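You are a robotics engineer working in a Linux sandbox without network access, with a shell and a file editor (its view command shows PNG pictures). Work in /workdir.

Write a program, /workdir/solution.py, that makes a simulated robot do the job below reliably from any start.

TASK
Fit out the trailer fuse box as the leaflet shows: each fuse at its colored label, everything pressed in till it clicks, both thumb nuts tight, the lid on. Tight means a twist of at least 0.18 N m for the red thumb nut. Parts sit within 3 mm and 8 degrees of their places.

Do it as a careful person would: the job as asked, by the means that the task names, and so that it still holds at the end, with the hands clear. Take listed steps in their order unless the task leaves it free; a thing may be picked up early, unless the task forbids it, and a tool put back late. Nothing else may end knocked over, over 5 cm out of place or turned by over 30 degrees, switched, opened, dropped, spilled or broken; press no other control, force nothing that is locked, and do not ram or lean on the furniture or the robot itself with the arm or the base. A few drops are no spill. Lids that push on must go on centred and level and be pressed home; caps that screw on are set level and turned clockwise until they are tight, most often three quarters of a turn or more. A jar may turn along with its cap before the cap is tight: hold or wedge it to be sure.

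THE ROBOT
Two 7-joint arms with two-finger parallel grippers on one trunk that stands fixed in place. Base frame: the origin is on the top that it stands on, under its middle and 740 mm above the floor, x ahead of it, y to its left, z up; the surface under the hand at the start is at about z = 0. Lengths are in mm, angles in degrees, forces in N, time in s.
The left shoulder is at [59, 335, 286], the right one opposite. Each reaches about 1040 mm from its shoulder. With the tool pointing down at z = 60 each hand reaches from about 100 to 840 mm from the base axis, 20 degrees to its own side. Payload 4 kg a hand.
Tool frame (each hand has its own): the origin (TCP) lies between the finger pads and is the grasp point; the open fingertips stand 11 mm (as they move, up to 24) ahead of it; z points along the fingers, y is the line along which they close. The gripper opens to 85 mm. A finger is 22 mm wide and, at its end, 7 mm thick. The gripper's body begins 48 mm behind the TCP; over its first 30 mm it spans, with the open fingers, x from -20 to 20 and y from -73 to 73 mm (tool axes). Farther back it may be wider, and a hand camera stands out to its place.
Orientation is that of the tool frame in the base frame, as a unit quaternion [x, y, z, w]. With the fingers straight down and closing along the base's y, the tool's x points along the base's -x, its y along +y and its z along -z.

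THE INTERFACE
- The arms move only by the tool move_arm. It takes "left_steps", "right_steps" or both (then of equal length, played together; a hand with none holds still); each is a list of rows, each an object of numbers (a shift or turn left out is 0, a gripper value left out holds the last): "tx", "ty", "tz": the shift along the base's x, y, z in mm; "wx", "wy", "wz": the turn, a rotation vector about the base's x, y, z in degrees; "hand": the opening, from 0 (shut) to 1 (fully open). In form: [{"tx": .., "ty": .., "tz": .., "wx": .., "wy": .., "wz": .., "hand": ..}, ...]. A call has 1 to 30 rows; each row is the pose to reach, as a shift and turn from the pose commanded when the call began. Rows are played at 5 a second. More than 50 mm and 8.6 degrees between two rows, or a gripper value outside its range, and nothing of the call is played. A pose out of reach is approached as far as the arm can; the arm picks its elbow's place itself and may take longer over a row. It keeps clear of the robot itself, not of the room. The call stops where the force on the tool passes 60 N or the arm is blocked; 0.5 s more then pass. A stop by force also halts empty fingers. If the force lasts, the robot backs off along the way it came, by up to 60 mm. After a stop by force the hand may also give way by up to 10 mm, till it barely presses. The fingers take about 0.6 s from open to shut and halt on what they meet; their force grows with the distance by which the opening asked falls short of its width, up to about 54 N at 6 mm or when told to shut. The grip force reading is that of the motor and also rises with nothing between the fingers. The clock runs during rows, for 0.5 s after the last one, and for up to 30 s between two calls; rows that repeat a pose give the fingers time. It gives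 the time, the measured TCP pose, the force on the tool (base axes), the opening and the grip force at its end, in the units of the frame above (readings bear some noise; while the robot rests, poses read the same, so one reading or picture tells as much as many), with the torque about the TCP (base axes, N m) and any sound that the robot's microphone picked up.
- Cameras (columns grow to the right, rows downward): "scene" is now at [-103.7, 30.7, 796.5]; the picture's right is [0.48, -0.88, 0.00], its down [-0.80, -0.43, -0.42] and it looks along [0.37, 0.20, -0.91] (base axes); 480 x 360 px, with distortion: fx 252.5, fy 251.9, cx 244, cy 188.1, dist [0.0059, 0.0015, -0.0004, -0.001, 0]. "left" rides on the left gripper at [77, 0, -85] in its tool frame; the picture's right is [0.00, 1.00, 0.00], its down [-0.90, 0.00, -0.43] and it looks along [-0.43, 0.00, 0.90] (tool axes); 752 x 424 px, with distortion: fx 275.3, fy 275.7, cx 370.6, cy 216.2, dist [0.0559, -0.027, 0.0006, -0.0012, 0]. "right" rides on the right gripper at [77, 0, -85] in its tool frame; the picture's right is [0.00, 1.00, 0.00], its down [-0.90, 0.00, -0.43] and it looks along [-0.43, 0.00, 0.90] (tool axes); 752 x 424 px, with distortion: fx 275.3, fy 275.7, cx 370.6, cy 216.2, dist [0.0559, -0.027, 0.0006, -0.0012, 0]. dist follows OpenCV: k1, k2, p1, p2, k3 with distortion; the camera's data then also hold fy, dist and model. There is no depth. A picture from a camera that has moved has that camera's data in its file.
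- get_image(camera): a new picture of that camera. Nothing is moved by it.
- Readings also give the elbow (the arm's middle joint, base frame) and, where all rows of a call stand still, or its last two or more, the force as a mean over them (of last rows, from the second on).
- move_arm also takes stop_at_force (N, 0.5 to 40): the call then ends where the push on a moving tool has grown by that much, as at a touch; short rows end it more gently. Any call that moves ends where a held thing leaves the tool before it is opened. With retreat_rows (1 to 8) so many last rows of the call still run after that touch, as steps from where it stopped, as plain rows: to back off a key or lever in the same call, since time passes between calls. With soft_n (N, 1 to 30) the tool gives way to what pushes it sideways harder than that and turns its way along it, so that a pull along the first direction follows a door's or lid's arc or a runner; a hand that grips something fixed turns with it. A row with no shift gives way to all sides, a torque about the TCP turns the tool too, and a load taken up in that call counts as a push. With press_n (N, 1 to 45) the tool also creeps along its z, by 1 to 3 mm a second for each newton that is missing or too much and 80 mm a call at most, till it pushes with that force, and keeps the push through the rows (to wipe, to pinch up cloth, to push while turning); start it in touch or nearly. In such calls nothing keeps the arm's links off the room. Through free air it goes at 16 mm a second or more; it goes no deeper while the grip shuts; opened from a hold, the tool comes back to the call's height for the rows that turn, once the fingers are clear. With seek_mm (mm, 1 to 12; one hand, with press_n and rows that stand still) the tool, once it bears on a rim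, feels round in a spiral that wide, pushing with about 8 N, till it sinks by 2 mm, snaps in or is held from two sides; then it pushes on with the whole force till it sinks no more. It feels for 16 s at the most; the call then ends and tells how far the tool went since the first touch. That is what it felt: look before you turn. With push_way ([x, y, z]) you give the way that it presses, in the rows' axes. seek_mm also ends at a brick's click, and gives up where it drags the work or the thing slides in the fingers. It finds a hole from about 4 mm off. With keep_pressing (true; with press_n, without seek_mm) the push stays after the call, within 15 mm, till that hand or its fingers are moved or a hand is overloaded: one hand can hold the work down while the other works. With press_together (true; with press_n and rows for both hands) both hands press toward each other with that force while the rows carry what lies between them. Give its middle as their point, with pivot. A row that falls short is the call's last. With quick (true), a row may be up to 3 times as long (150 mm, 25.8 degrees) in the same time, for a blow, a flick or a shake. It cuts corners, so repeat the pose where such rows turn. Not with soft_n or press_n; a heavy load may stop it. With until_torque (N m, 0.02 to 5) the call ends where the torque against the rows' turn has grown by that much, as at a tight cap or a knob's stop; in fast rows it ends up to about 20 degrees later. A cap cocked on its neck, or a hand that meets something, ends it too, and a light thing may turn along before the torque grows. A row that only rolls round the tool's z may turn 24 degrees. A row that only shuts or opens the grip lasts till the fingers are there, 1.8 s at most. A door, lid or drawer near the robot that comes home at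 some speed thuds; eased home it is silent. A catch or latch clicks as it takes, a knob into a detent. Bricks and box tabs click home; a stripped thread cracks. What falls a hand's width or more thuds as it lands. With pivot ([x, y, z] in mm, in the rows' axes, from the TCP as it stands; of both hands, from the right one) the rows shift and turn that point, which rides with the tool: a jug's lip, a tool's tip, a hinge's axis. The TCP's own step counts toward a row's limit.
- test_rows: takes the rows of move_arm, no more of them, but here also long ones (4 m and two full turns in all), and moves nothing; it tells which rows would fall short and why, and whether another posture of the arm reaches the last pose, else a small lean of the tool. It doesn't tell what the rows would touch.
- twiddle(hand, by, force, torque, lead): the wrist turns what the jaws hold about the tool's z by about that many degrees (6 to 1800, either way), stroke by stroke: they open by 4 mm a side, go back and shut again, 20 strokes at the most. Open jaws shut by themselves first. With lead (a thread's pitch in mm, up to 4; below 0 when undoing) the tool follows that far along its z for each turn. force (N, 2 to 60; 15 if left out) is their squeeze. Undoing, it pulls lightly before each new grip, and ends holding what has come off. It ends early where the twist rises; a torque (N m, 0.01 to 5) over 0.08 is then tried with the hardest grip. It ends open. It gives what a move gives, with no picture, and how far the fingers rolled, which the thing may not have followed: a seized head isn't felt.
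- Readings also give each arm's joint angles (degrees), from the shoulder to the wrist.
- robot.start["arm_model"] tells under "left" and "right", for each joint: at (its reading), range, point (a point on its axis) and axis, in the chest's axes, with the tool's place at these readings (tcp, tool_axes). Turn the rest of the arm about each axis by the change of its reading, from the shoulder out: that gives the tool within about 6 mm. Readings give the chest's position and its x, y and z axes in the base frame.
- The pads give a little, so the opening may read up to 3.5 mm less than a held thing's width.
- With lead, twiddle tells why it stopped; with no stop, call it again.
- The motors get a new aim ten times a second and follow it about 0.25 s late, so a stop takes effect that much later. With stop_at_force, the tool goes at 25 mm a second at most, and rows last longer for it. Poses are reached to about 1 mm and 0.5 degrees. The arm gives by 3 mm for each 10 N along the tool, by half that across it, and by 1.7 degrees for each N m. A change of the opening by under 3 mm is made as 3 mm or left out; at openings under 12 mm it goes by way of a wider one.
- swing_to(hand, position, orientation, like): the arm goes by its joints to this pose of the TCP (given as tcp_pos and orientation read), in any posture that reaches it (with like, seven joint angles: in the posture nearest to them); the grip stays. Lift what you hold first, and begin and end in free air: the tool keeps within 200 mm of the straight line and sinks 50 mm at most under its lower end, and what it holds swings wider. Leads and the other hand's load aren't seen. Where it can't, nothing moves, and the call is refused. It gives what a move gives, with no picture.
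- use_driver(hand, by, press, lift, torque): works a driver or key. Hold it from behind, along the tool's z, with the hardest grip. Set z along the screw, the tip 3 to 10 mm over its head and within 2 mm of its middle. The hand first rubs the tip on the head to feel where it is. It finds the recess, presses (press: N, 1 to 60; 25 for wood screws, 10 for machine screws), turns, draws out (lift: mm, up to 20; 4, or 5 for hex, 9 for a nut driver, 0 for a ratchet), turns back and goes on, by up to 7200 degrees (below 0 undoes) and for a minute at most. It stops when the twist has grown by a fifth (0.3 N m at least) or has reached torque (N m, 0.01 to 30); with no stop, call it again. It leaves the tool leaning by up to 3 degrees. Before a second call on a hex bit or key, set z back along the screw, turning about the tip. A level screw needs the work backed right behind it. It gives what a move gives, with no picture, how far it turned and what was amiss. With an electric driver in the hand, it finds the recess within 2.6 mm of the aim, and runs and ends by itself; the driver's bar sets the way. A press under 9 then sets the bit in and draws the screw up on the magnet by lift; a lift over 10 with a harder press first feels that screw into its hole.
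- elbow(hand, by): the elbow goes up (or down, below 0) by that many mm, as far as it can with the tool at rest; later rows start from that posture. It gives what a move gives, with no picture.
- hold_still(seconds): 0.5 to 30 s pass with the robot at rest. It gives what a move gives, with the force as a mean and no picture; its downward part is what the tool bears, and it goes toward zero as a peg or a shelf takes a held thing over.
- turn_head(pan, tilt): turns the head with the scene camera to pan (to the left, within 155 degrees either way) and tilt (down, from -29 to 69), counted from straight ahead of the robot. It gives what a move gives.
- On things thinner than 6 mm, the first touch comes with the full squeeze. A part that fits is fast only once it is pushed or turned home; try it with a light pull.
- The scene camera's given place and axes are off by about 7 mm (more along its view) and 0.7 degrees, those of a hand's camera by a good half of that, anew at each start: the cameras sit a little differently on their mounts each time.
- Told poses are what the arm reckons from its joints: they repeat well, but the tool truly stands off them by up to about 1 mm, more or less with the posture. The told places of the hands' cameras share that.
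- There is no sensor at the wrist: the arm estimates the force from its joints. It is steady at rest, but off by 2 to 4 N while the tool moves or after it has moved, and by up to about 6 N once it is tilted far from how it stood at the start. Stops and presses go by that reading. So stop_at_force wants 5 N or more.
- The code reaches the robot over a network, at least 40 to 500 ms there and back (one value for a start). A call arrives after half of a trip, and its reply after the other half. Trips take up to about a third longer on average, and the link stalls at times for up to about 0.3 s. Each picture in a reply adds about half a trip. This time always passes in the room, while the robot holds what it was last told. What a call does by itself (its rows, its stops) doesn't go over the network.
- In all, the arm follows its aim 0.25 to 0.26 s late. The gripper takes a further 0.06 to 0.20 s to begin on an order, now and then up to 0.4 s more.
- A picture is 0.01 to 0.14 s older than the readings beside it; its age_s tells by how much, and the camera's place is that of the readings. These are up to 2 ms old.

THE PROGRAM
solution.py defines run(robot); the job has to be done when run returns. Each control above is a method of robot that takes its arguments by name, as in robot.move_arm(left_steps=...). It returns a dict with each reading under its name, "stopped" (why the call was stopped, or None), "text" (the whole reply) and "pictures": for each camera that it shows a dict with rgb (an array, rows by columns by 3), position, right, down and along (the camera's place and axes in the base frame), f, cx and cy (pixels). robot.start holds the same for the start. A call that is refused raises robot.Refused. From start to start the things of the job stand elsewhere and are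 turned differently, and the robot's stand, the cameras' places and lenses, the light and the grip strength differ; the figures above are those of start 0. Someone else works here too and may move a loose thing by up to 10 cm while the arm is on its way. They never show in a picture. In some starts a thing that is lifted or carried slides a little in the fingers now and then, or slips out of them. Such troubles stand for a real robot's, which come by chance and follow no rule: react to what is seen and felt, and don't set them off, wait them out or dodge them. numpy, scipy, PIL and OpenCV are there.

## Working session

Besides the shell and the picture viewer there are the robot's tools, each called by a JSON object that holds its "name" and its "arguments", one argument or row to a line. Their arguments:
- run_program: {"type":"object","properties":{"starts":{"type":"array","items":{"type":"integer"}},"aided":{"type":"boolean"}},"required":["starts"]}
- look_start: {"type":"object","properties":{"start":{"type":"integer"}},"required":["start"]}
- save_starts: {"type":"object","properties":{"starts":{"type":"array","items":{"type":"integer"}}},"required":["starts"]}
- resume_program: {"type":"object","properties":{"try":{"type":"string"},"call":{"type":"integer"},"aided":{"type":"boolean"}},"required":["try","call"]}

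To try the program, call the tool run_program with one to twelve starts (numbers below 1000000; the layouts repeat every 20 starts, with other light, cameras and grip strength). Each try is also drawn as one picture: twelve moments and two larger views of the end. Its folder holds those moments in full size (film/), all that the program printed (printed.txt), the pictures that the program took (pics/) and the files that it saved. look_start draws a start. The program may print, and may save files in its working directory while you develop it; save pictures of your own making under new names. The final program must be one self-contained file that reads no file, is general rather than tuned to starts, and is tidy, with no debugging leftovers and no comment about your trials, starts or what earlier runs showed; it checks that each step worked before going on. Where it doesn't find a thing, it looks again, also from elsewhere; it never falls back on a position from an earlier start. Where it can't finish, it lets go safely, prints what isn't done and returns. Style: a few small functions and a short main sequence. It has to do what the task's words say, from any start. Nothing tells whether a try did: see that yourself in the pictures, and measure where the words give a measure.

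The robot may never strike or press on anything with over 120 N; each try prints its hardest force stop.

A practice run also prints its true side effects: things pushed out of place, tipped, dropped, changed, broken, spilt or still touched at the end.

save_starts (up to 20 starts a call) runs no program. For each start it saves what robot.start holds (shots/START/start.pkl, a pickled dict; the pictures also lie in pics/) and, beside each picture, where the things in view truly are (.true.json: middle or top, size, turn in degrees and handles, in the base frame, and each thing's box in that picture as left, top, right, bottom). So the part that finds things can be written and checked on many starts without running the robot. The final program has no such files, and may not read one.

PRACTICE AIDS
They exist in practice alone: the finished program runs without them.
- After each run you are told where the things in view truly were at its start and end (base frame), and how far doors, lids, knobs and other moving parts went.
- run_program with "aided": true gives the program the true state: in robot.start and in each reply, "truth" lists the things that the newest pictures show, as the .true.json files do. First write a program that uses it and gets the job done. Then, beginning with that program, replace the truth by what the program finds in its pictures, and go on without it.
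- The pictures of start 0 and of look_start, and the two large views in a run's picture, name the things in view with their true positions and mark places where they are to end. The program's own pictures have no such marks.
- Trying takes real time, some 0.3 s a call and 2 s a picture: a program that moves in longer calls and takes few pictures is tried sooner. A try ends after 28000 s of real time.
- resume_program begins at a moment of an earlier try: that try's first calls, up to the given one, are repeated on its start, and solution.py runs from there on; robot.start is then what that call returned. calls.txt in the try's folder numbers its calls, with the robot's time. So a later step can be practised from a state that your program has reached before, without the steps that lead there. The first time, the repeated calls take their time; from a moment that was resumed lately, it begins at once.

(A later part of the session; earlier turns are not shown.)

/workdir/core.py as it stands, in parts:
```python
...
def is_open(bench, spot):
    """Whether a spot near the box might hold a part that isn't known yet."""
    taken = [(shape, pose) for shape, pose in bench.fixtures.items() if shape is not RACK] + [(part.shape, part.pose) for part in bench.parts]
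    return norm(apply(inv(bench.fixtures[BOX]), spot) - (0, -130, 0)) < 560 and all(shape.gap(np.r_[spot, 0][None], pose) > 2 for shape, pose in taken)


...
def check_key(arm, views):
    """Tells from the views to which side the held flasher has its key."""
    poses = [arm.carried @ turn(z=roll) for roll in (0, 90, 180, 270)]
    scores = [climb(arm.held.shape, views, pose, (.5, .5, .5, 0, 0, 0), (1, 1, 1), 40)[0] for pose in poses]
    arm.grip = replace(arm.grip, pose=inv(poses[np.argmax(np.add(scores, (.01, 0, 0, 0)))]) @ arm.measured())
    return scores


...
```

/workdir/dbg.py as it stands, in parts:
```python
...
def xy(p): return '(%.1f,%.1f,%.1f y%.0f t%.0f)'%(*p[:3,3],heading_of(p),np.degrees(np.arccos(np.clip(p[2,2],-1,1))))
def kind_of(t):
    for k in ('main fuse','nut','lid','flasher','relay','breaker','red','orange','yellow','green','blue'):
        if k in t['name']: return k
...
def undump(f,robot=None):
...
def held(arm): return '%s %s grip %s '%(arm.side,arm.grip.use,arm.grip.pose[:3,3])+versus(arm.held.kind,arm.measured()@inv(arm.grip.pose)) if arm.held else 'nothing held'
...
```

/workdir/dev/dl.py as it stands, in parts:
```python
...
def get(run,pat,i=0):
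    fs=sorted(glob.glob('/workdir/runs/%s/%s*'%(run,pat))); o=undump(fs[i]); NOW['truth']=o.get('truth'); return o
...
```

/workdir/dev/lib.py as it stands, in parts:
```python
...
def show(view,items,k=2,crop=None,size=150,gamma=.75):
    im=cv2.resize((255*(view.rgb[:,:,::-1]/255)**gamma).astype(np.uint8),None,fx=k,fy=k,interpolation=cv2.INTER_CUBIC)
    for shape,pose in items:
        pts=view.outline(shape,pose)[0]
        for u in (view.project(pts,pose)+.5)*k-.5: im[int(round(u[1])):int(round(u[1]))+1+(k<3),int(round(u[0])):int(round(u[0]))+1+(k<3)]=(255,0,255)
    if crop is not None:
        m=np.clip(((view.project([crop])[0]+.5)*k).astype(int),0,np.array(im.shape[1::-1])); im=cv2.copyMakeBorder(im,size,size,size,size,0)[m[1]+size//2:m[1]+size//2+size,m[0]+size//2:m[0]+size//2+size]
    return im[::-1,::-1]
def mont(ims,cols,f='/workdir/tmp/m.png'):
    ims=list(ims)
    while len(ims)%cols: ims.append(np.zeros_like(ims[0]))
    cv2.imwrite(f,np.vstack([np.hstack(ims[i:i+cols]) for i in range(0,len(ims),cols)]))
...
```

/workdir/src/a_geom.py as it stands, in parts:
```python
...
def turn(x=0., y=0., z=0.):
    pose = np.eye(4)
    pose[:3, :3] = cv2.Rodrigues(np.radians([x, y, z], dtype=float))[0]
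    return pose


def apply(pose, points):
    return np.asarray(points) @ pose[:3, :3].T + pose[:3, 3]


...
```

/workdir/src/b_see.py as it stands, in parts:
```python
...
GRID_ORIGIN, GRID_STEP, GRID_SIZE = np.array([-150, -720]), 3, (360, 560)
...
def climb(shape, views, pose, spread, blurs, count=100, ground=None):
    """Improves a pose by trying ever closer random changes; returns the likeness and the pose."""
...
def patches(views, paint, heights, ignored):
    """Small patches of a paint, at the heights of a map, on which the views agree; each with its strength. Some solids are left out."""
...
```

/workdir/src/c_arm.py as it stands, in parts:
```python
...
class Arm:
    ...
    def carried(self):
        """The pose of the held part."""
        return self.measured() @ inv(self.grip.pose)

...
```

```bash
cd /workdir && cat src/f_handle.py; cat dbg.py; cat dev/dl.py; cat lg; cat build.sh
```

```text
# ---------------------------------------------------------------- picking up, handing over, setting down

SLID = .05


@dataclass(eq=False)
class Grip:
    """A pose of the tool in a part's frame. It serves to "fit" the part, to "hand over" or only to "shift" it."""
    use: str
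    pose: np.ndarray
    width: float
    cost: float = 0


def make_grips(use, closing, approach, tips, width, cost=0):
    """The two grips, half a turn apart, that put the middle of the fingertips at a point."""
    pose = shift(*np.subtract(tips, finger_tips(width) * np.array(approach)))
    pose[:3, :3] = np.transpose([np.cross(closing, approach), closing, approach])
    return [Grip(use, pose @ turn(z=roll), width, cost) for roll in (0, 180)]


@lru_cache(None)
def grips(kind):
    """The grips that serve to fit a part or to hand it over."""
    shape, axes, found = SHAPES[kind], np.eye(3), []
    axis, tips, width = {"relay": (1, 13, 28), "flasher": (1, 16, 28), "breaker": (0, 13, 9), "main fuse": (0, 2, 22), "nut": (0, 6, 27),
                         "lid": (0, 61, 14)}.get(kind, (0, 8.5, 9))
    for tilt in (0, 15, -15, 28, -28):
        found += make_grips("fit", axes[axis], -turn(*axes[axis] * tilt)[:3, 2], (0, 0, tips + abs(tilt) / 7), width, abs(tilt) / 5)
    if kind == "nut":
        return [replace(found[0], pose=turn(z=roll) @ found[0].pose) for roll in range(0, 360, 45)]
    for axis, sign, depth in product(*([(1,), (1, -1), (3.5, 2)] if kind in FUSES else [(0, 1), (1, -1), (7, 2)] if kind in ("relay", "flasher") else [()])):
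        approach = sign * axes[1 - axis]
        tips = shape.middle * axes[axis] + depth * approach + (0, 0, 0 if kind == "relay" and axis else 2.5)
        found += make_grips("hand over", axes[axis], approach, tips, 2 * shape.half[axis], 3 + 2 * (depth < 3))
    return found


@lru_cache(None)
def shifting_grips(kind):
    """Grips from all sides, also shallow ones and off the middle, that get a part out of an awkward place."""
    shape, found = SHAPES[kind], []
    for axis, angle, depth, aside in product(range(3), range(0, 360, 15), (7, 3.5, 1, -1.5), (0, 9, -9)):
        closing = np.eye(3)[axis]
        approach = turn(*closing * angle)[:3, :3] @ np.roll(closing, 1)
        across = np.cross(closing, approach)
        tips = (0, 0, shape.top / 2) + depth * approach + aside * across
        points = shape.edges[:, :3] - tips
        span = points[(points @ approach < 0) & (abs(points @ across) < 11.5), axis]
        if span.size and np.ptp(span) < 50:
            found += make_grips("shift", closing, approach, tips + closing * (span.min() + span.max()) / 2, np.ptp(span), abs(aside) / 4 - depth / 2 + (axis == 2))
    return found


def pick_options(bench, part, choice, least):
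    """The ways to take a part with a choice of grips and a least clearance: cost, arm, grip and opening, the best first."""
    options = []
    for arm, grip in product(bench.arms, choice):
        pose = part.pose @ grip.pose
        if pose[2, 2] > -.6:
            continue
        cost = grip.cost + strain(arm.side, pose) + 6 * (1 + pose[2, 2]) + norm(arm.pose[:2, 3] - pose[:2, 3]) / 800 + 3 * part.tried.count(grip)
        if cost < np.inf and bench.room(arm, pose, grip.width, [part]) > least and bench.room(arm, pose @ shift(z=-HOVER), grip.width + 16, [part]) > 4:
            for slack in (16, 11, 7):
                room = min(bench.room(arm, shift(z=4) @ pose, grip.width + slack, [part]), 4)
                if min(room - .3, bench.room(arm, pose, grip.width + slack, [part])) > least:
                    options.append((cost + 1.5 * (4 - room) + (16 - slack) ** 2 / 19, arm, grip, grip.width + slack))
    return sorted(options, key=itemgetter(0))


def seat_options(bench, arm, grip, seats):
    """The seats (in the box's frame) that an arm can serve with a grip, each with its cost, the best first."""
    poses = [(arm.box @ seat @ grip.pose, seat) for seat in seats]
    options = [(strain(arm.side, pose) + strain(arm.side, shift(z=40) @ pose), seat) for pose, seat in poses
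               if bench.room(arm, shift(z=3) @ pose, grip.width + 6, bench.loose()) > (-2 if arm.held else 0)]
    return sorted((option for option in options if option[0] < np.inf), key=itemgetter(0))


def meeting_options(bench, giver, kind, grip, seats):
    """The ways to hand a part over: cost, the giver's tool pose and the taker's grip, the best first."""
    taker, options = bench.other(giver), []
    toward = np.sign(SHOULDER[taker.side][1])
    for other in [other for other in grips(kind) if other.use == "fit" and not other.cost]:
        relative = inv(grip.pose) @ other.pose
        balls = [hand_balls(round(other.width + slack)) for slack in (0, HANDOVER_SLACK)]
        seat_costs = [cost for cost, _ in seat_options(bench, taker, other, seats)]
        if not seat_costs or min(hand_shape(round(grip.width)).gap(some, inv(relative)) for some in balls) < .5:
            continue
        for x, y, z, yaw in product((290, 350, 410), (0, 70, -70), (150, 210), (0, 20, -20)):
            for roll in (90, -90):
                pose = flat(x, y, yaw, z) @ turn(x=45 * toward) @ DOWN @ turn(z=roll)
                if (pose @ relative)[2, 2] < 0:
                    cost = strain(giver.side, pose) + strain(taker.side, pose @ relative) + strain(taker.side, pose @ relative @ shift(z=-HOVER))
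                    options.append((cost + seat_costs[0] + z / 100 + abs(yaw) / 40 + abs(y) / 200, pose, other))
    for cost, pose, other in sorted(options, key=itemgetter(0)):
        taking = pose @ inv(grip.pose) @ other.pose
        if cost < np.inf and min(bench.gap(arm_balls(arm.side, at, 40), floor=66) for arm, at in ((giver, pose), (taker, taking))) > 14:
            yield cost, pose, other


def plan_pick(bench, part, seats):
    """The best way to take a part straight toward its seat, or None."""
    for _, arm, grip, opening in pick_options(bench, part, grips(part.kind), .2):
        if part.tried.count(grip) < 2 and (seat_options(bench, arm, grip, seats) if grip.use == "fit" else any(meeting_options(bench, arm, part.kind, grip, seats))):
            return arm, grip, opening


def plan_shift(bench, part):
    """The best way to take a part only to lay it down elsewhere, if need be with the fingers brushing something; or None."""
    for least in (.2, -2):
        for _, arm, grip, opening in pick_options(bench, part, grips("lid") if part.kind == "lid" else shifting_grips(part.kind), least):
            return arm, grip, opening


def close_look(bench, arm):
    """A picture in which the hands hide only what is really behind them."""
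    view = arm.look()
    view.blockers = [each.hand(each is not arm) for each in bench.arms if norm(each.pose[:3, 3] - arm.pose[:3, 3]) < 250]
    return view


def shut(arm, grip):
    """Shuts the fingers and checks that they hold something that is as wide as it should be."""
    arm.go(opening=0, rest=2)
    if not (arm.width > 5 if grip.use == "shift" else -4.5 < arm.width - grip.width < 4):
        raise Trouble("the fingers didn't get hold of it")


def let_go(arm, back=HOVER, slack=9):
    arm.held = None
    arm.go(opening=arm.width + slack, rest=2)
    arm.go(arm.pose @ shift(z=-back))


def pick(bench, arm, part, grip, opening):
    part.tried += (grip,)
    park(bench, bench.other(arm))
    travel(bench, arm, part.pose @ grip.pose @ shift(z=-HOVER), max(opening, 40))
    part.measured, view = False, close_look(bench, arm)
    shape = BODIES.get(part.shape, part.shape) if part.pose[2, 2] > .95 else part.shape
    score, pose = climb(shape, [view], part.pose, (1, 1, 0, 0, 0, 1.5), (2, 1, 1, 1), 60)
    if score < STILL_THERE / (2 if part.kind == "lid" else 1) or norm(apply(pose, part.shape.middle) - apply(part.pose, part.shape.middle)) > 4 + part.shape.top / 30:
        raise Trouble("it isn't where it was")
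    part.pose = part.pose if part.kind == "lid" else pose
    goal = part.pose @ grip.pose
    arm.go(goal @ shift(z=-HOVER), opening=opening, rest=1)
    if arm.move(goal, stop_at_force=12, rest=1) and norm(difference(goal, arm.pose)[0]) > 3:
        raise Trouble("the fingers met something on their way")
    shut(arm, grip)
    actual = inv(part.pose) @ arm.measured()
    actual = actual @ shift(y=(inv(actual) @ grip.pose)[1, 3])
    actual[:3, :3] = grip.pose[:3, :3]
    arm.held, arm.grip = part, replace(grip, pose=actual)
    bench.parts.remove(part)
    bench.blanks.append(part.middle)
    arm.go(shift(z=HOVER) @ arm.pose, step=25)


def still_holds(arm):
    return arm.width > 5


def check_hold(arm, views):
    """Looks whether the held part has slid between the pads, and if so, notes where it sits now."""
    if not still_holds(arm):
        raise Trouble("it slipped out of the fingers")
    tool, shape = arm.measured(), arm.held.shape
    expected, axes = arm.carried, np.kron(np.eye(2), tool[:3, :3].T)
    settled = climb(shape, views, expected, np.diag((.4, .4, .4, 0, 0, 0)) @ axes, (1, 1), 40)[0]
    starts = [displaced(expected, (0, 0, -drop)) for drop in (0, 5)]
    score, pose = max((climb(shape, views, start, np.diag((2, .4, 2, 0, 5, 0)) @ axes, (3, 2, 2, 1, 1, 1)) for start in starts), key=itemgetter(0))
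    if score > settled + SLID and norm(shape.balls(pose) - shape.balls(expected), axis=1).max() > 3.5:
        arm.grip = replace(arm.grip, pose=inv(pose) @ tool)
    return settled, score, inv(expected) @ pose


def check_key(arm, views):
    """Tells from the views to which side the held flasher has its key."""
    poses = [arm.carried @ turn(z=roll) for roll in (0, 90, 180, 270)]
    scores = [climb(arm.held.shape, views, pose, (.5, .5, .5, 0, 0, 0), (1, 1, 1), 40)[0] for pose in poses]
    arm.grip = replace(arm.grip, pose=inv(poses[np.argmax(np.add(scores, (.01, 0, 0, 0)))]) @ arm.measured())
    return scores


def hand_over(bench, giver, meeting, grip):
    """Lets the other hand take the part by its top."""
    taker, part = bench.other(giver), giver.held
    travel(bench, giver, meeting)
    travel(bench, taker, meeting @ inv(giver.grip.pose) @ grip.pose @ shift(z=-HOVER), 50)
    check_hold(giver, [close_look(bench, arm) for arm in bench.arms])
    goal = giver.carried @ grip.pose
    taker.go(goal @ shift(z=-30), opening=grip.width + HANDOVER_SLACK, rest=1)
    taker.go(goal, stop_at_force=12, rest=1)
    shut(taker, grip)
    taker.held, taker.grip = part, grip
    let_go(giver, slack=24)
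    if part.kind == "flasher":
        check_key(taker, [close_look(bench, arm) for arm in bench.arms])
    park(bench, giver)


def resting_poses(kind):
    """Poses, each with its cost, in which a part may be left on the table."""
    shape = SHAPES[kind]
    rests = [turn(y=90), turn(y=-90)] if kind in FUSES else [turn(x=90), turn(x=-90), turn(y=90)] if kind in ("relay", "flasher") else []
    return [(cost, turn(z=yaw) @ rest @ shift(*-shape.middle)) for cost, rest in [(0, rest) for rest in rests] + [(9, turn())] for yaw in range(0, 360, 30)]


def free_spots(bench, radius):
    """Places on the table with room all round them, the roomiest and handiest for both arms first."""
    rated = [(bench.gap(np.array([(*spot, 10, radius)]), floor=-200), spot) for spot in product(range(130, 520, 30), range(-300, 700, 30))]
    return [spot for gap, spot in sorted(rated, key=lambda one: norm(np.subtract(one[1], (300, 0))) - 8 * one[0]) if gap > 0]


def lowest(balls):
    return (balls[:, 2] - balls[:, 3]).min()


def laying_option(bench, arm, spot):
    """The best tool pose that lays the held part on a spot, as nearly at rest as the grip allows, and the part as it will lie; or None."""
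    part, options = arm.held, []
    for (cost, rest), lean in product(resting_poses(part.kind), (0, 20, -20, 40, -40)):
        pose = shift(*spot, 15) @ displaced(rest, (0, 0, 0), lean * (rest @ arm.grip.pose)[:3, 1]) @ arm.grip.pose
        if pose[2, 2] < -.55 and posture(arm.side, pose) is not None:
            pose = shift(z=1 - lowest(np.r_[part.shape.balls(pose @ inv(arm.grip.pose)), arm_balls(arm.side, pose, arm.width)])) @ pose
            options.append((cost + strain(arm.side, pose) + abs(lean) / 8 + 3 * (1 + pose[2, 2]), pose, rest))
    for cost, pose, rest in sorted(options, key=itemgetter(0))[:12]:
        if cost < np.inf and bench.room(arm, shift(z=5) @ pose, arm.width + 14) > 4 and route(bench, arm, shift(z=HOVER) @ pose):
            return pose, Part(part.kind, shift(*spot, -lowest(part.shape.balls(rest))) @ rest)


def set_down(bench, arm, seats):
    """Lays the held part on the table, if possible where it can be taken toward its seat."""
    spots = free_spots(bench, norm(arm.held.shape.half[:2]) + (10 if arm.held.kind == "lid" else 30))
    chosen = None
    for option in islice(filter(None, (laying_option(bench, arm, spot) for spot in spots[:120:4])), 10):
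        chosen = chosen or option
        if not seats or plan_pick(bench, option[1], seats):
            chosen = option
            break
    if not chosen:
        raise Trouble("there is no room to lay it down")
    travel(bench, arm, shift(z=HOVER) @ chosen[0])
    arm.move(chosen[0], stop_at_force=10)
    bench.parts.insert(0, chosen[1])
    let_go(arm, slack=14)


def take(bench, kind, seats):
    """Picks up a part of a kind, or else the neighbour that is in the way."""
    part = find(bench, kind)
    plan = plan_pick(bench, part, seats) or plan_shift(bench, part)
    if not plan:
        part = min(bench.loose(), key=lambda other: (other is part, norm(other.middle - part.middle)))
        if not part.measured:
            return examine(bench, part)
        plan = plan_shift(bench, part)
    if not plan:
        raise Trouble("no hand gets at it")
    pick(bench, plan[0], part, *plan[1:])


def fetch(bench, kind, seats):
    """Gets a part of a kind into a hand that can fit it; returns that arm."""
    for _ in range(10):
        arm = next((arm for arm in bench.arms if arm.held), None)
        use = arm and arm.held.kind == kind and arm.grip.use
        meeting = use == "hand over" and next(meeting_options(bench, arm, kind, arm.grip, seats), None)
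        if not arm:
            take(bench, kind, seats)
        elif use == "fit" and seat_options(bench, arm, arm.grip, seats):
            return arm
        elif meeting:
            hand_over(bench, arm, *meeting[1:])
        else:
            set_down(bench, arm, use and seats)
    raise Trouble("it doesn't come to lie well")


def recover(bench):
    """After a trouble: backs the hands off and looks for what they have lost. A part that gives trouble twice gets a new grip."""
    for arm in sorted(bench.arms, key=lambda arm: arm.held is not None):
        arm.relax()
        if arm.held:
            arm.move(opening=0, rest=2)
        if arm.held and still_holds(arm) and not arm.move(shift(z=max(1, LOWEST_WAY - arm.pose[2, 3])) @ arm.pose, stop_at_force=40):
            arm.held.troubles += 1
            arm.grip = replace(arm.grip, use=arm.grip.use if arm.held.troubles % 2 else "shift")
        elif arm.held or arm.pose[2, 3] < 320:
            lost, spot = arm.held, arm.pose[:3, 3] * (1, 1, 0)
            let_go(arm)
            if lost:
                take_stock(bench, look_round(bench, spot, 230), lost.kind, spot)


# ======== debugging harness (never part of the final program)
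import sys,pickle,time,os,traceback,json,io,glob
np.set_printoptions(precision=1,suppress=True,linewidth=200)
RESUME=None; ONLY=None; LOGF=None; NOW=dict(n=0,clock=0,truth=[],tag='')
def log(*a):
    if LOGF: print(*a,file=LOGF)
def xy(p): return '(%.1f,%.1f,%.1f y%.0f t%.0f)'%(*p[:3,3],heading_of(p),np.degrees(np.arccos(np.clip(p[2,2],-1,1))))
def kind_of(t):
    for k in ('main fuse','nut','lid','flasher','relay','breaker','red','orange','yellow','green','blue'):
        if k in t['name']: return k
def versus(kind,pose):
    c=apply(pose,SHAPES[kind].middle); ts=[t for t in NOW['truth'] or [] if kind_of(t)==kind]
    if not ts: return 'est %s no truth'%c
    t=min(ts,key=lambda t:norm(c-t['centre']))
    return 'est %s y%.0f t%.0f | err %s true y%s t%s'%(c.round().astype(int),heading_of(pose),np.degrees(np.arccos(np.clip(pose[2,2],-1,1))),c-t['centre'],t.get('yaw'),t.get('tilt'))
class Proxy:
    def __init__(s,robot): s._r=robot; s.start=robot.start; s.Refused=robot.Refused
    def __getattr__(s,name):
        f=getattr(s._r,name)
        def call(**k):
            NOW['n']+=1
            try: r=f(**k)
            except s.Refused as e:
                log('   #%d %s REFUSED %s'%(NOW['n'],name,str(e)[:150])); raise
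            if r.get('truth'): NOW['truth']=r['truth']
            if 'clock' in r:
                NOW['clock']=r['clock']
                for side in ('left','right'):
                    if side+'_steps' in k or k.get('hand')==side:
                        opt={a:b for a,b in k.items() if a not in('left_steps','right_steps','hand','position','orientation','like','push_way','soft_n','torque','lead','by')}
                        log('   #%d %.0fs %s %s n%d %s ->'%(NOW['n'],r['clock'],name[:5],side[0],len(k.get(side+'_steps',[])),opt or ''),np.array(r[side+'_tcp_pos']),'F',np.array(r[side+'_force']),*(['M',np.array(r[side+'_moment']).round(2).tolist()] if abs(r[side+'_force'][2])>6 or name=='twiddle' else []),'w',r[side+'_gripper_width'],
                            ('STOP '+r['stopped'].split('hand): ')[-1][:60]) if r['stopped'] else '',('HEARD '+str(r['heard'])) if r.get('heard') else '',[l[:230] for l in r['text'].split('\n') if not l.startswith(('left','right','clock','chest','head','heard','stopped in','truth','stops so')) and ('press_n' in k or name=='twiddle')] or '')
            return r
        return call
def registry():
    g=globals(); reg={k:v for k,v in g.items() if isinstance(v,Shape) or isinstance(v,type) and k in('Part','Bench','Arm','Camera','View','Grip','Shape','Solid')}
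    reg.update({'S'+k:v for k,v in SHAPES.items()}); reg.update({'B'+k:BODIES[v] for k,v in SHAPES.items() if v in BODIES}); return reg
def dump(obj,f):
    names={id(v):k for k,v in registry().items()}
    class P(pickle.Pickler):
        def persistent_id(s,o):
            if isinstance(o,Proxy): return 'robot'
            if id(o) in names: return names[id(o)]
            if isinstance(o,np.ndarray) and id(o) in ARR: return ARR[id(o)][0]
            if isinstance(o,np.ndarray) and o.size>1e6: return 'ground'
    with open(f,'wb') as h: P(h).dump(obj)
ARR={}; SEEN=[]
def undump(f,robot=None):
    reg=registry(); reg['robot']=robot; reg['ground']=None; folder=os.path.dirname(f)
    class U(pickle.Unpickler):
        def persistent_load(s,k):
            if isinstance(k,str): return reg[k]
            if k[0]=='free': a=cv2.imdecode(np.frombuffer(k[1],np.uint8),0)
            else:
                p='%s/v_%04d.bin'%k[1]; a=cv2.imdecode(np.fromfile(p,np.uint8),1) if os.path.exists(p) else np.full((424,752,3),128,np.uint8)
            ARR[id(a)]=(k,a); return a
    o=U(open(f,'rb')).load()
    b=o.get('bench') if isinstance(o,dict) else None
    if b and RACK in b.fixtures: b.ground=height_map([(k,b.fixtures[k]) for k in (BOX,CABLE,RACK)])
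    return o
def _look(self):
    pic=self.robot.get_image(camera=self.side)['pictures'][self.side]; v=View(pic,self.camera,self.measured(),self.width); v.n=NOW['n']; v.truth=NOW['truth']; v.tool=self.measured(); v.opening=self.width; v.side=self.side
    for k in [k for k,(_,a) in ARR.items() if sys.getrefcount(a)<=3]: del ARR[k]
    ARR[id(v.rgb)]=(('rgb',(os.getcwd(),len(SEEN)),self.side,v.lens.tolist(),list(pic['dist'])),v.rgb); ARR[id(v.free)]=(('free',cv2.imencode('.png',v.free)[1].tobytes()),v.free)
    cv2.imencode('.png',v.rgb)[1].tofile('v_%04d.bin'%len(SEEN)); SEEN.append(0); log('   #%d look %s'%(v.n,self.side)); return v
Arm.look=_look
def wrap(name,after=None,before=None,save=False):
    f=globals().get(name)
    if not f: return
    def g(*a,**k):
        if before: log(' >',name,before(*a,**k))
        if save and LOGF: dump(dict(bench=BENCH[0],args=a,truth=NOW['truth']),'a_%04d_%s.pk'%(NOW['n'],name))
        try: r=f(*a,**k)
        except Trouble as t: log(' !',name,t); raise
        if after: log(' <',name,after(r,*a,**k))
        return r
    globals()[name]=g
BENCH=[None]; FAILS=[]; MAXFAIL=1
def held(arm): return '%s %s grip %s '%(arm.side,arm.grip.use,arm.grip.pose[:3,3])+versus(arm.held.kind,arm.measured()@inv(arm.grip.pose)) if arm.held else 'nothing held'
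wrap('place_box',lambda r,b:[xy(a.box) for a in b.arms])
wrap('place_rack',lambda r,b:xy(b.fixtures[RACK]))
wrap('get_bearings',lambda r,b:''.join('\n      %s %s m%d'%(p.kind,xy(p.pose),p.measured) for p in b.parts))
wrap('take_stock',lambda r,b,v,k,*a,**kw:(k,[xy(p.pose) for p in b.loose(k)]),save=True)
wrap('measure',lambda r,b,p,v:(p.kind,p in b.parts,versus(p.kind,p.pose)),save=True)
wrap('recognise',lambda r,k,*a,**kw:(k,'%.2f'%r[0],xy(r[1])))
wrap('plan_shift',lambda r,b,p:r and (r[0].side,r[1].use,r[1].width,r[2],xy(p.pose@r[1].pose)),save=True)
wrap('plan_pick',lambda r,b,p,s:r and (r[0].side,r[1].use,r[2],xy(p.pose@r[1].pose)),save=True)
wrap('still_there',lambda r,*a:r if r is None or np.ndim(r)==0 else xy(r),save=True)
wrap('pick',lambda r,b,a,*x:held(a))
wrap('check_hold',lambda r,a,*v,**k:'%.2f %.2f %s%s '%(*r[:2],*difference(np.eye(4),r[2]))+held(a),save=True)
wrap('check_key',lambda r,*a:np.array(r)*100,save=True)
wrap('hand_over',None,lambda *a:'')
wrap('travel',None,lambda b,a,g,o=None:(a.side,xy(g)))
for name in ('set_down','recover','examine','survey','tighten'): wrap(name,lambda r,*a,**k:r if isinstance(r,(bool,np.bool_,float)) else '',lambda *a,**k:'')
_press=press
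def press(arm,seat,force):
    global LOGF
    keep,LOGF=LOGF,None; n=NOW['n']; idle=arm.reading('force'); rl=Arm.relax; top=[]
    Arm.relax=lambda a:(top.append(a.reading('force')-idle),rl(a))[1]
    try: _press(arm,seat,force)
    finally: LOGF=keep; Arm.relax=rl
    log(' < press #%d n%d'%(NOW['n'],NOW['n']-n),arm.clicked,arm.carried[:3,3]-seat[:3,3],'F',top[0],arm.reply.get('heard') or '')
_bring=bring
def bring(bench,kind,seats):
    arm,seat=_bring(bench,kind,seats)
    if PEEK:
        v=close_look(bench,arm); log(' < peek',held(arm),'seat y%.0f'%heading_of(seat))
    return arm,seat
PEEK=True
def run(robot):
    global LOGF
    LOGF=open('log.txt','w',buffering=1); robot=Proxy(robot); t0=time.process_time(); first=-1
    if RESUME:
        ck=undump(RESUME,robot); bench=ck['bench']; first=ck['step']; NOW.update(ck['now'])
        for a in bench.arms: a.clicked=False; a.reply=robot.start if 'clock' in robot.start else a.reply
    else: bench=Bench(robot); [setattr(a,'reply',{k:v for k,v in a.reply.items() if k!='pictures'}) for a in bench.arms]
    BENCH[0]=bench
    try:
        for i,step in enumerate(steps(),-1):
            if i<first or ONLY and i not in ONLY and i>=0: continue
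            if i>=0: dump(dict(bench=bench,step=i,now=dict(NOW)),'ck_%02d.pk'%i)
            log('STEP',i,step[0],'call',NOW['n'],'clock',NOW['clock'],'cpu %.0f'%(time.process_time()-t0))
            if not attempt(bench,*step): print('Not done:',step[0]); log('NOT DONE'); FAILS.append(i)
            if len(FAILS)>=MAXFAIL: break
        withdraw(bench)
    except Exception:
        log(traceback.format_exc()); print(traceback.format_exc()[-600:])
    log('END call',NOW['n'],'clock',NOW['clock'],'cpu %.0f'%(time.process_time()-t0))
import sys,glob,os; sys.path.insert(0,'/workdir')
exec(open('/workdir/core.py').read()+open('/workdir/dbg.py').read().split('def _look')[0])
exec('def show'+open('/workdir/dev/lib.py').read().split('def show')[1].split('import os')[0])
def get(run,pat,i=0):
    fs=sorted(glob.glob('/workdir/runs/%s/%s*'%(run,pat))); o=undump(fs[i]); NOW['truth']=o.get('truth'); return o
def pics(run): return [f for f in sorted(glob.glob('/workdir/runs/%s/pics/*.png'%run),key=lambda f:int(f.split('/')[-1].split('_')[0])) if '/000_' not in f]
#!/bin/sh
# lg run fromstep tostep [pattern] : condensed log (default: only events)
awk -v a="$2" -v b="${3:-$2}" '/^STEP/{p=($2>=a&&$2<=b)} p' runs/$1/log.txt | grep "${4:-^STEP\| ! \|< measure\|< plan_[a-z]* (\|< pick\|< check\|< peek\|< press\|STOP.*left\|> set_down\|> survey\|HEARD}" | sed 's/  */ /g; s/np.float64//g; s/\[ /[/g; s/; the commanded.*//' | cut -c1-${W:-135}
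cd /workdir; cat src/[a-z]_*.py > core.py; cat core.py $1 > solution.py
```

```bash
cd /workdir && ls runs | tail -30; ls runs/021_start3 | head -80; W=170 ./lg 021_start3 1 1 | head -60
```

```text
013_start10
013_start11
013_start12
013_start2
013_start3
013_start4
013_start5
013_start6
013_start7
013_start8
013_start9
014_start0
015_start0
016_start0
017_start0
018_start0
019_start0
019_start5
019_start6
019_start9
020_start12
020_start9
021_start1
021_start11
021_start19
021_start2
021_start3
021_start4
021_start7
021_start8
a_0057_take_stock.pk
a_0065_measure.pk
a_0065_plan_pick.pk
a_0065_take_stock.pk
a_0079_check_hold.pk
a_0184_measure.pk
a_0184_plan_pick.pk
a_0184_take_stock.pk
a_0206_take_stock.pk
a_0234_take_stock.pk
a_0262_take_stock.pk
a_0290_take_stock.pk
a_0292_take_stock.pk
a_0320_take_stock.pk
a_0348_take_stock.pk
a_0376_take_stock.pk
a_0378_take_stock.pk
a_0406_take_stock.pk
a_0434_take_stock.pk
a_0462_take_stock.pk
a_0473_measure.pk
a_0473_plan_pick.pk
a_0473_plan_shift.pk
a_0473_take_stock.pk
a_0480_plan_pick.pk
a_0494_measure.pk
a_0494_plan_pick.pk
a_0494_take_stock.pk
a_0508_check_hold.pk
a_0587_measure.pk
a_0587_plan_pick.pk
a_0587_plan_shift.pk
a_0587_take_stock.pk
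a_0594_plan_pick.pk
a_0610_measure.pk
a_0610_plan_pick.pk
a_0610_take_stock.pk
a_0626_check_hold.pk
a_0671_plan_pick.pk
a_0709_plan_pick.pk
a_0745_plan_pick.pk
a_0787_measure.pk
a_0787_plan_pick.pk
a_0787_take_stock.pk
a_0803_check_hold.pk
a_0922_measure.pk
a_0922_plan_pick.pk
a_0922_plan_shift.pk
a_0922_take_stock.pk
a_0929_plan_pick.pk
a_0945_measure.pk
a_0945_plan_pick.pk
a_0945_take_stock.pk
a_0959_check_hold.pk
a_1001_plan_pick.pk
a_1047_measure.pk
a_1047_plan_pick.pk
a_1047_plan_shift.pk
a_1047_take_stock.pk
a_1067_measure.pk
a_1067_plan_pick.pk
a_1067_plan_shift.pk
a_1067_take_stock.pk
a_1076_plan_pick.pk
a_1092_measure.pk
a_1092_plan_pick.pk
a_1092_take_stock.pk
a_1106_check_hold.pk
a_1139_plan_pick.pk
a_1185_measure.pk
a_1185_plan_pick.pk
a_1185_take_stock.pk
a_1198_check_hold.pk
a_1236_plan_pick.pk
a_1266_plan_pick.pk
a_1302_plan_pick.pk
a_1345_plan_pick.pk
a_1397_measure.pk
a_1397_plan_pick.pk
a_1397_take_stock.pk
STEP 1 flasher at (47, 26) call 173 clock 332.9 cpu 47
 < measure ('flasher', True, 'est [214 46 14] y23 t90 | err [-0.1 -0.7 0. ] true y115.0 t91')
 < plan_pick ('right', 'hand over', (47.0), '(216.6,39.9,29.0 y113 t180)')
 #191 377s move_ r n2 -> [216.6 40.4 79.3] F [-0.2 -0.2 0. ] w 0.0 STOP the held thing left the tool
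 ! pick stopped in row 2 (right hand): the held thing left the tool
 > survey 
 > survey 
 > survey 
 > survey 
 > survey 
 > survey 
 > survey 
 > survey 
 > survey 
```

```bash
cd /workdir && cat dev/lib.py; cat dev/par; nproc; free -g; df -h /workdir | tail -1
```

```text
import sys,pickle,glob,time; sys.path.insert(0,'/workdir')
from core import *
import core
np.set_printoptions(precision=2,suppress=True,linewidth=170)
def yaw(p): return np.degrees(np.arctan2(p[1,0],p[0,0]))
def xy(p): return '(%.1f,%.1f,%.1f y%.1f)'%(*p[:3,3],yaw(p))
def show(view,items,k=2,crop=None,size=150,gamma=.75):
    im=cv2.resize((255*(view.rgb[:,:,::-1]/255)**gamma).astype(np.uint8),None,fx=k,fy=k,interpolation=cv2.INTER_CUBIC)
    for shape,pose in items:
        pts=view.outline(shape,pose)[0]
        for u in (view.project(pts,pose)+.5)*k-.5: im[int(round(u[1])):int(round(u[1]))+1+(k<3),int(round(u[0])):int(round(u[0]))+1+(k<3)]=(255,0,255)
    if crop is not None:
        m=np.clip(((view.project([crop])[0]+.5)*k).astype(int),0,np.array(im.shape[1::-1])); im=cv2.copyMakeBorder(im,size,size,size,size,0)[m[1]+size//2:m[1]+size//2+size,m[0]+size//2:m[0]+size//2+size]
    return im[::-1,::-1]
def mont(ims,cols,f='/workdir/tmp/m.png'):
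    ims=list(ims)
    while len(ims)%cols: ims.append(np.zeros_like(ims[0]))
    cv2.imwrite(f,np.vstack([np.hstack(ims[i:i+cols]) for i in range(0,len(ims),cols)]))
import os
class R: start=pickle.load(open('/workdir/shots/0/start.pkl','rb'))
RUNS={int(f.split('start')[1].split('/')[0]):f for f in sorted(glob.glob('/workdir/runs/01[2-9]_start*/data.pk'))}
def load(s,fresh=False):
    d=pickle.load(open(RUNS[s],'rb')); b=Bench(R); cams={a.side:a.camera for a in b.arms}; G={}; th={}
    for e in d:
        cams[e['side']].doubt=6 if e['tag'] in('survey','cal') else 2
        G.setdefault(e['tag'],[]).append(View(e['pic'],cams[e['side']],e['tool'],e['opening']))
        for t in e['truth']: th[t['name'],tuple(t['centre'])]=t
    V=G.pop('survey'); C=G.pop('cal')
    for c in cams.values(): balance_colours(c,V)
    f=f'/workdir/dev/cache_{s}.pk'
    if fresh or not os.path.exists(f):
        find_fixtures(b,V)
        for a in b.arms: a.box=measure_box(a,V+C,b.box)
        pickle.dump((b.rack,b.fixtures[-1][1],[(a.box,a.camera.offset) for a in b.arms]),open(f,'wb'))
    b.rack,b.leaflet,k=pickle.load(open(f,'rb'))
    for a,(bx,o) in zip(b.arms,k): a.box=bx; a.camera.offset=o
    b.box=b.arms[0].box; b.fixtures={TRUNK:np.eye(4),BOX:b.box,CABLE:b.box,RACK:b.rack,LEAFLET_AND_STAND:b.leaflet}; b.views=V+C; b.ground=height_map([(k,b.fixtures[k]) for k in (BOX,CABLE,RACK)])
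    return b,V,C,G,list(th.values())
def kind_of(t):
    n=t['name']
    for k in ('main fuse','nut','lid','flasher','relay','breaker','red','orange','yellow','green','blue'):
        if k in n: return k
#!/bin/sh
export OMP_NUM_THREADS=1; python $1 1 3 4 5 6 > ../tmp/a.txt 2>&1 & python $1 7 8 9 11 12 > ../tmp/b.txt 2>&1; wait; cat ../tmp/a.txt ../tmp/b.txt | sed 's/, /,/g'
2
               total        used        free      shared  buff/cache   available
Mem:               3           0           3           0           0           3
Swap:              0           0           0
/dev/vda        252G  3.3G   78G   5% /
```

```bash
cd /workdir && grep -n "#18[4-9]\|#19[0-9]\|#20[0-9]\|take_stock\|recognise" runs/021_start3/log.txt | sed -n '1,400p' | awk -F: '$1>230 && $1<360' | cut -c1-170 | head -60
cat > dev/t30.py <<'E'
from dl import *
for pat in ('a_0206_take','a_0234_take'):
    o=get('021_start3',pat); b=o['bench']; _,views,kind,*rest=o['args']
    print(pat,len(views),kind,rest,[(p.kind,xy(p.pose),p.measured,p.fitted) for p in b.parts if p.kind in('flasher',)], b.blanks)
    print([ (t['name'],t['centre'],t.get('tilt')) for t in o['truth'] if kind_of(t)=='flasher'])
    heights = cv2.dilate(b.ground[::GRID_STEP, ::GRID_STEP], np.ones((5, 5))) + 17
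    f=patches(views,'teal',heights,[]); print([(round(float(s),2),p) for s,p in f], [is_open(b,p) for s,p in f])
E
cd dev; python t30.py
```

```text
231:   #196 382s move_ r n2  -> [216.6  40.4  79.2] F [-0.1 -0.1  0. ] w 10.0   
232:   #197 383s move_ r n2  -> [216.1  40.1 129.8] F [-1.2  0.6 -0.3] w 10.0   
234:   #198 388s swing r n0  -> [179.2  27.3 230.6] F [-0.3  1.2  1. ] w 10.0   
235:   #199 390s move_ r n1  -> [179.1  27.3 230.4] F [-0.3  1.2  1.1] w 84.8   
236:   #200 look right
238:   #201 396s swing r n0  -> [223.2  79.7 230.2] F [-1.3  1.4  1.5] w 84.8   
239:   #202 397s move_ r n1  -> [223.2  79.7 230.3] F [-1.4  1.4  1.4] w 84.8   
240:   #203 look right
242:   #204 404s swing r n0  -> [247.5  14.8 230. ] F [-0.8  1.9  0.5] w 84.8   
243:   #205 405s move_ r n1  -> [247.4  14.8 229.8] F [-0.8  2.   0.5] w 84.8   
244:   #206 look right
245: < take_stock ('flasher', [])
247: < take_stock ('flasher', [])
248: < take_stock ('flasher', [])
249: < take_stock ('flasher', [])
250: < take_stock ('flasher', [])
253:   #207 415s swing r n0  -> [ 330.7 -150.1  379.9] F [-1.5  0.1  0.2] w 84.8   
254:   #208 416s move_ r n1  -> [ 330.6 -149.9  380. ] F [-1.5  0.2  0.3] w 84.8   
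255:   #209 look right
291: < take_stock ('flasher', [])
292: < take_stock ('flasher', [])
293: < take_stock ('flasher', [])
294: < take_stock ('flasher', [])
335: < take_stock ('flasher', [])
336: < take_stock ('flasher', [])
337: < take_stock ('flasher', [])
338: < take_stock ('flasher', [])
a_0206_take 17 flasher [] [] [array([ 391.7, -240.6,   14. ]), array([212.3,  53. ,  14. ])]
[('turn signal flasher', [201.0, 69.0, 22.0], 180)]
[(0.3, array([210.,  60.,  17.]))] [True]
a_0234_take 8 flasher [] [] []
[('turn signal flasher', [201.0, 69.0, 22.0], 180)]
[] []
```

```bash
cd /workdir && ls runs/021_*/a_*check_key.pk; cat > dev/t31.py <<'E'
from dl import *
ims=[]
for f in sorted(glob.glob('/workdir/runs/021_*/a_*check_key.pk'))[:8]:
    o=undump(f); arm,views=o['args']; t=[t for t in o['truth'] if kind_of(t)=='flasher']
    print(f[14:],arm.side,xy(arm.carried),[(x['centre'],x.get('yaw'),x.get('tilt')) for x in t])
    for v in views: ims.append(show(v,[],k=2,crop=apply(arm.carried,(0,0,6)),size=200))
mont(ims,4)
E
cd dev; python t31.py
```

```text
runs/021_start1/a_0167_check_key.pk
runs/021_start11/a_0172_check_key.pk
runs/021_start11/a_0611_check_key.pk
runs/021_start19/a_0175_check_key.pk
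runs/021_start2/a_0165_check_key.pk
runs/021_start4/a_0204_check_key.pk
runs/021_start7/a_0147_check_key.pk
runs/021_start8/a_0146_check_key.pk
runs/021_start8/a_0625_check_key.pk
021_start1/a_0167_check_key.pk left (411.3,9.7,137.7 y0 t45) [([409.0, 16.0, 144.0], -89.0, 45)]
021_start11/a_0172_check_key.pk left (411.4,9.0,137.4 y-0 t45) [([410.0, 16.0, 145.0], -90.0, 45)]
021_start11/a_0611_check_key.pk left (410.1,9.2,137.7 y90 t45) [([409.0, 15.0, 145.0], -1.0, 45)]
021_start19/a_0175_check_key.pk left (411.6,10.0,137.5 y0 t45) [([409.0, 16.0, 144.0], -89.0, 46)]
021_start2/a_0165_check_key.pk left (410.7,9.4,138.2 y0 t45) [([409.0, 16.0, 145.0], -89.0, 45)]
021_start4/a_0204_check_key.pk right (408.7,-78.5,137.7 y180 t45) [([412.0, -85.0, 144.0], 90.0, 46)]
021_start7/a_0147_check_key.pk left (410.9,8.7,137.8 y-0 t45) [([410.0, 16.0, 145.0], -90.0, 45)]
021_start8/a_0146_check_key.pk left (411.1,9.3,137.5 y90 t45) [([409.0, 18.0, 143.0], 178.0, 44)]
```

View /workdir/tmp/m.png

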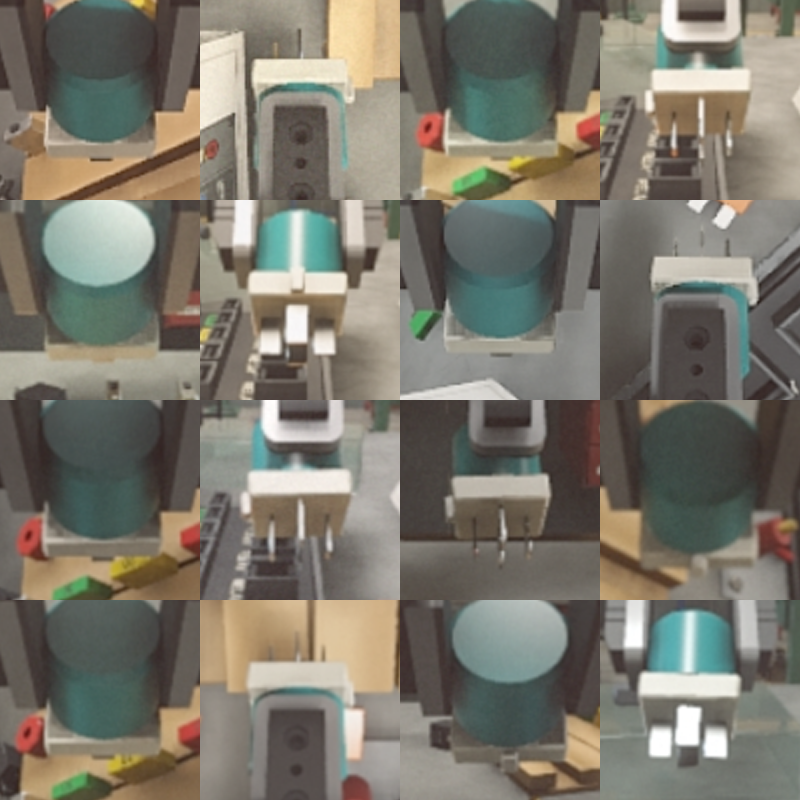

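```bash
cd /workdir && cat > dev/t31.py <<'E'
from dl import *
ims=[]
fs=sorted(glob.glob('/workdir/runs/021_*/a_*check_key.pk'))
for i,j in ((0,1),(1,1),(2,1),(2,0),(5,0),(7,0)):
    o=undump(fs[i]); arm,views=o['args']; t=[t for t in o['truth'] if kind_of(t)=='flasher'][0]
    S=arm.held.shape; v=views[j]
    rolls=[arm.carried@turn(z=r) for r in (0,90,180,270)]
    fits=[climb(S,[v],p,(.5,.5,.5,1,1,1),(1,1,1,1),60) for p in rolls]
    print(i,j,[round(float(f[0]),3) for f in fits])
    p=max(fits,key=itemgetter(0))[1]
    ims.append(show(v,[],k=4,crop=apply(arm.carried,(0,0,4)),size=320))
    im=show(v,[(S,p)],k=4,crop=apply(arm.carried,(0,0,4)),size=320).copy()
    m=(im==(255,0,255)).all(2).astype(np.uint8); im[cv2.dilate(m,np.ones((2,2)))>0]=(255,0,255); ims.append(im)
mont(ims,4)
E
cd dev; python t31.py
```

```text
0 1 [0.236, 0.172, 0.215, 0.175]
1 1 [0.231, 0.2, 0.225, 0.2]
2 1 [0.347, 0.227, 0.351, 0.264]
2 0 [0.145, 0.16, 0.151, 0.142]
5 0 [0.295, 0.202, 0.281, 0.198]
7 0 [0.121, 0.125, 0.128, 0.13]
```

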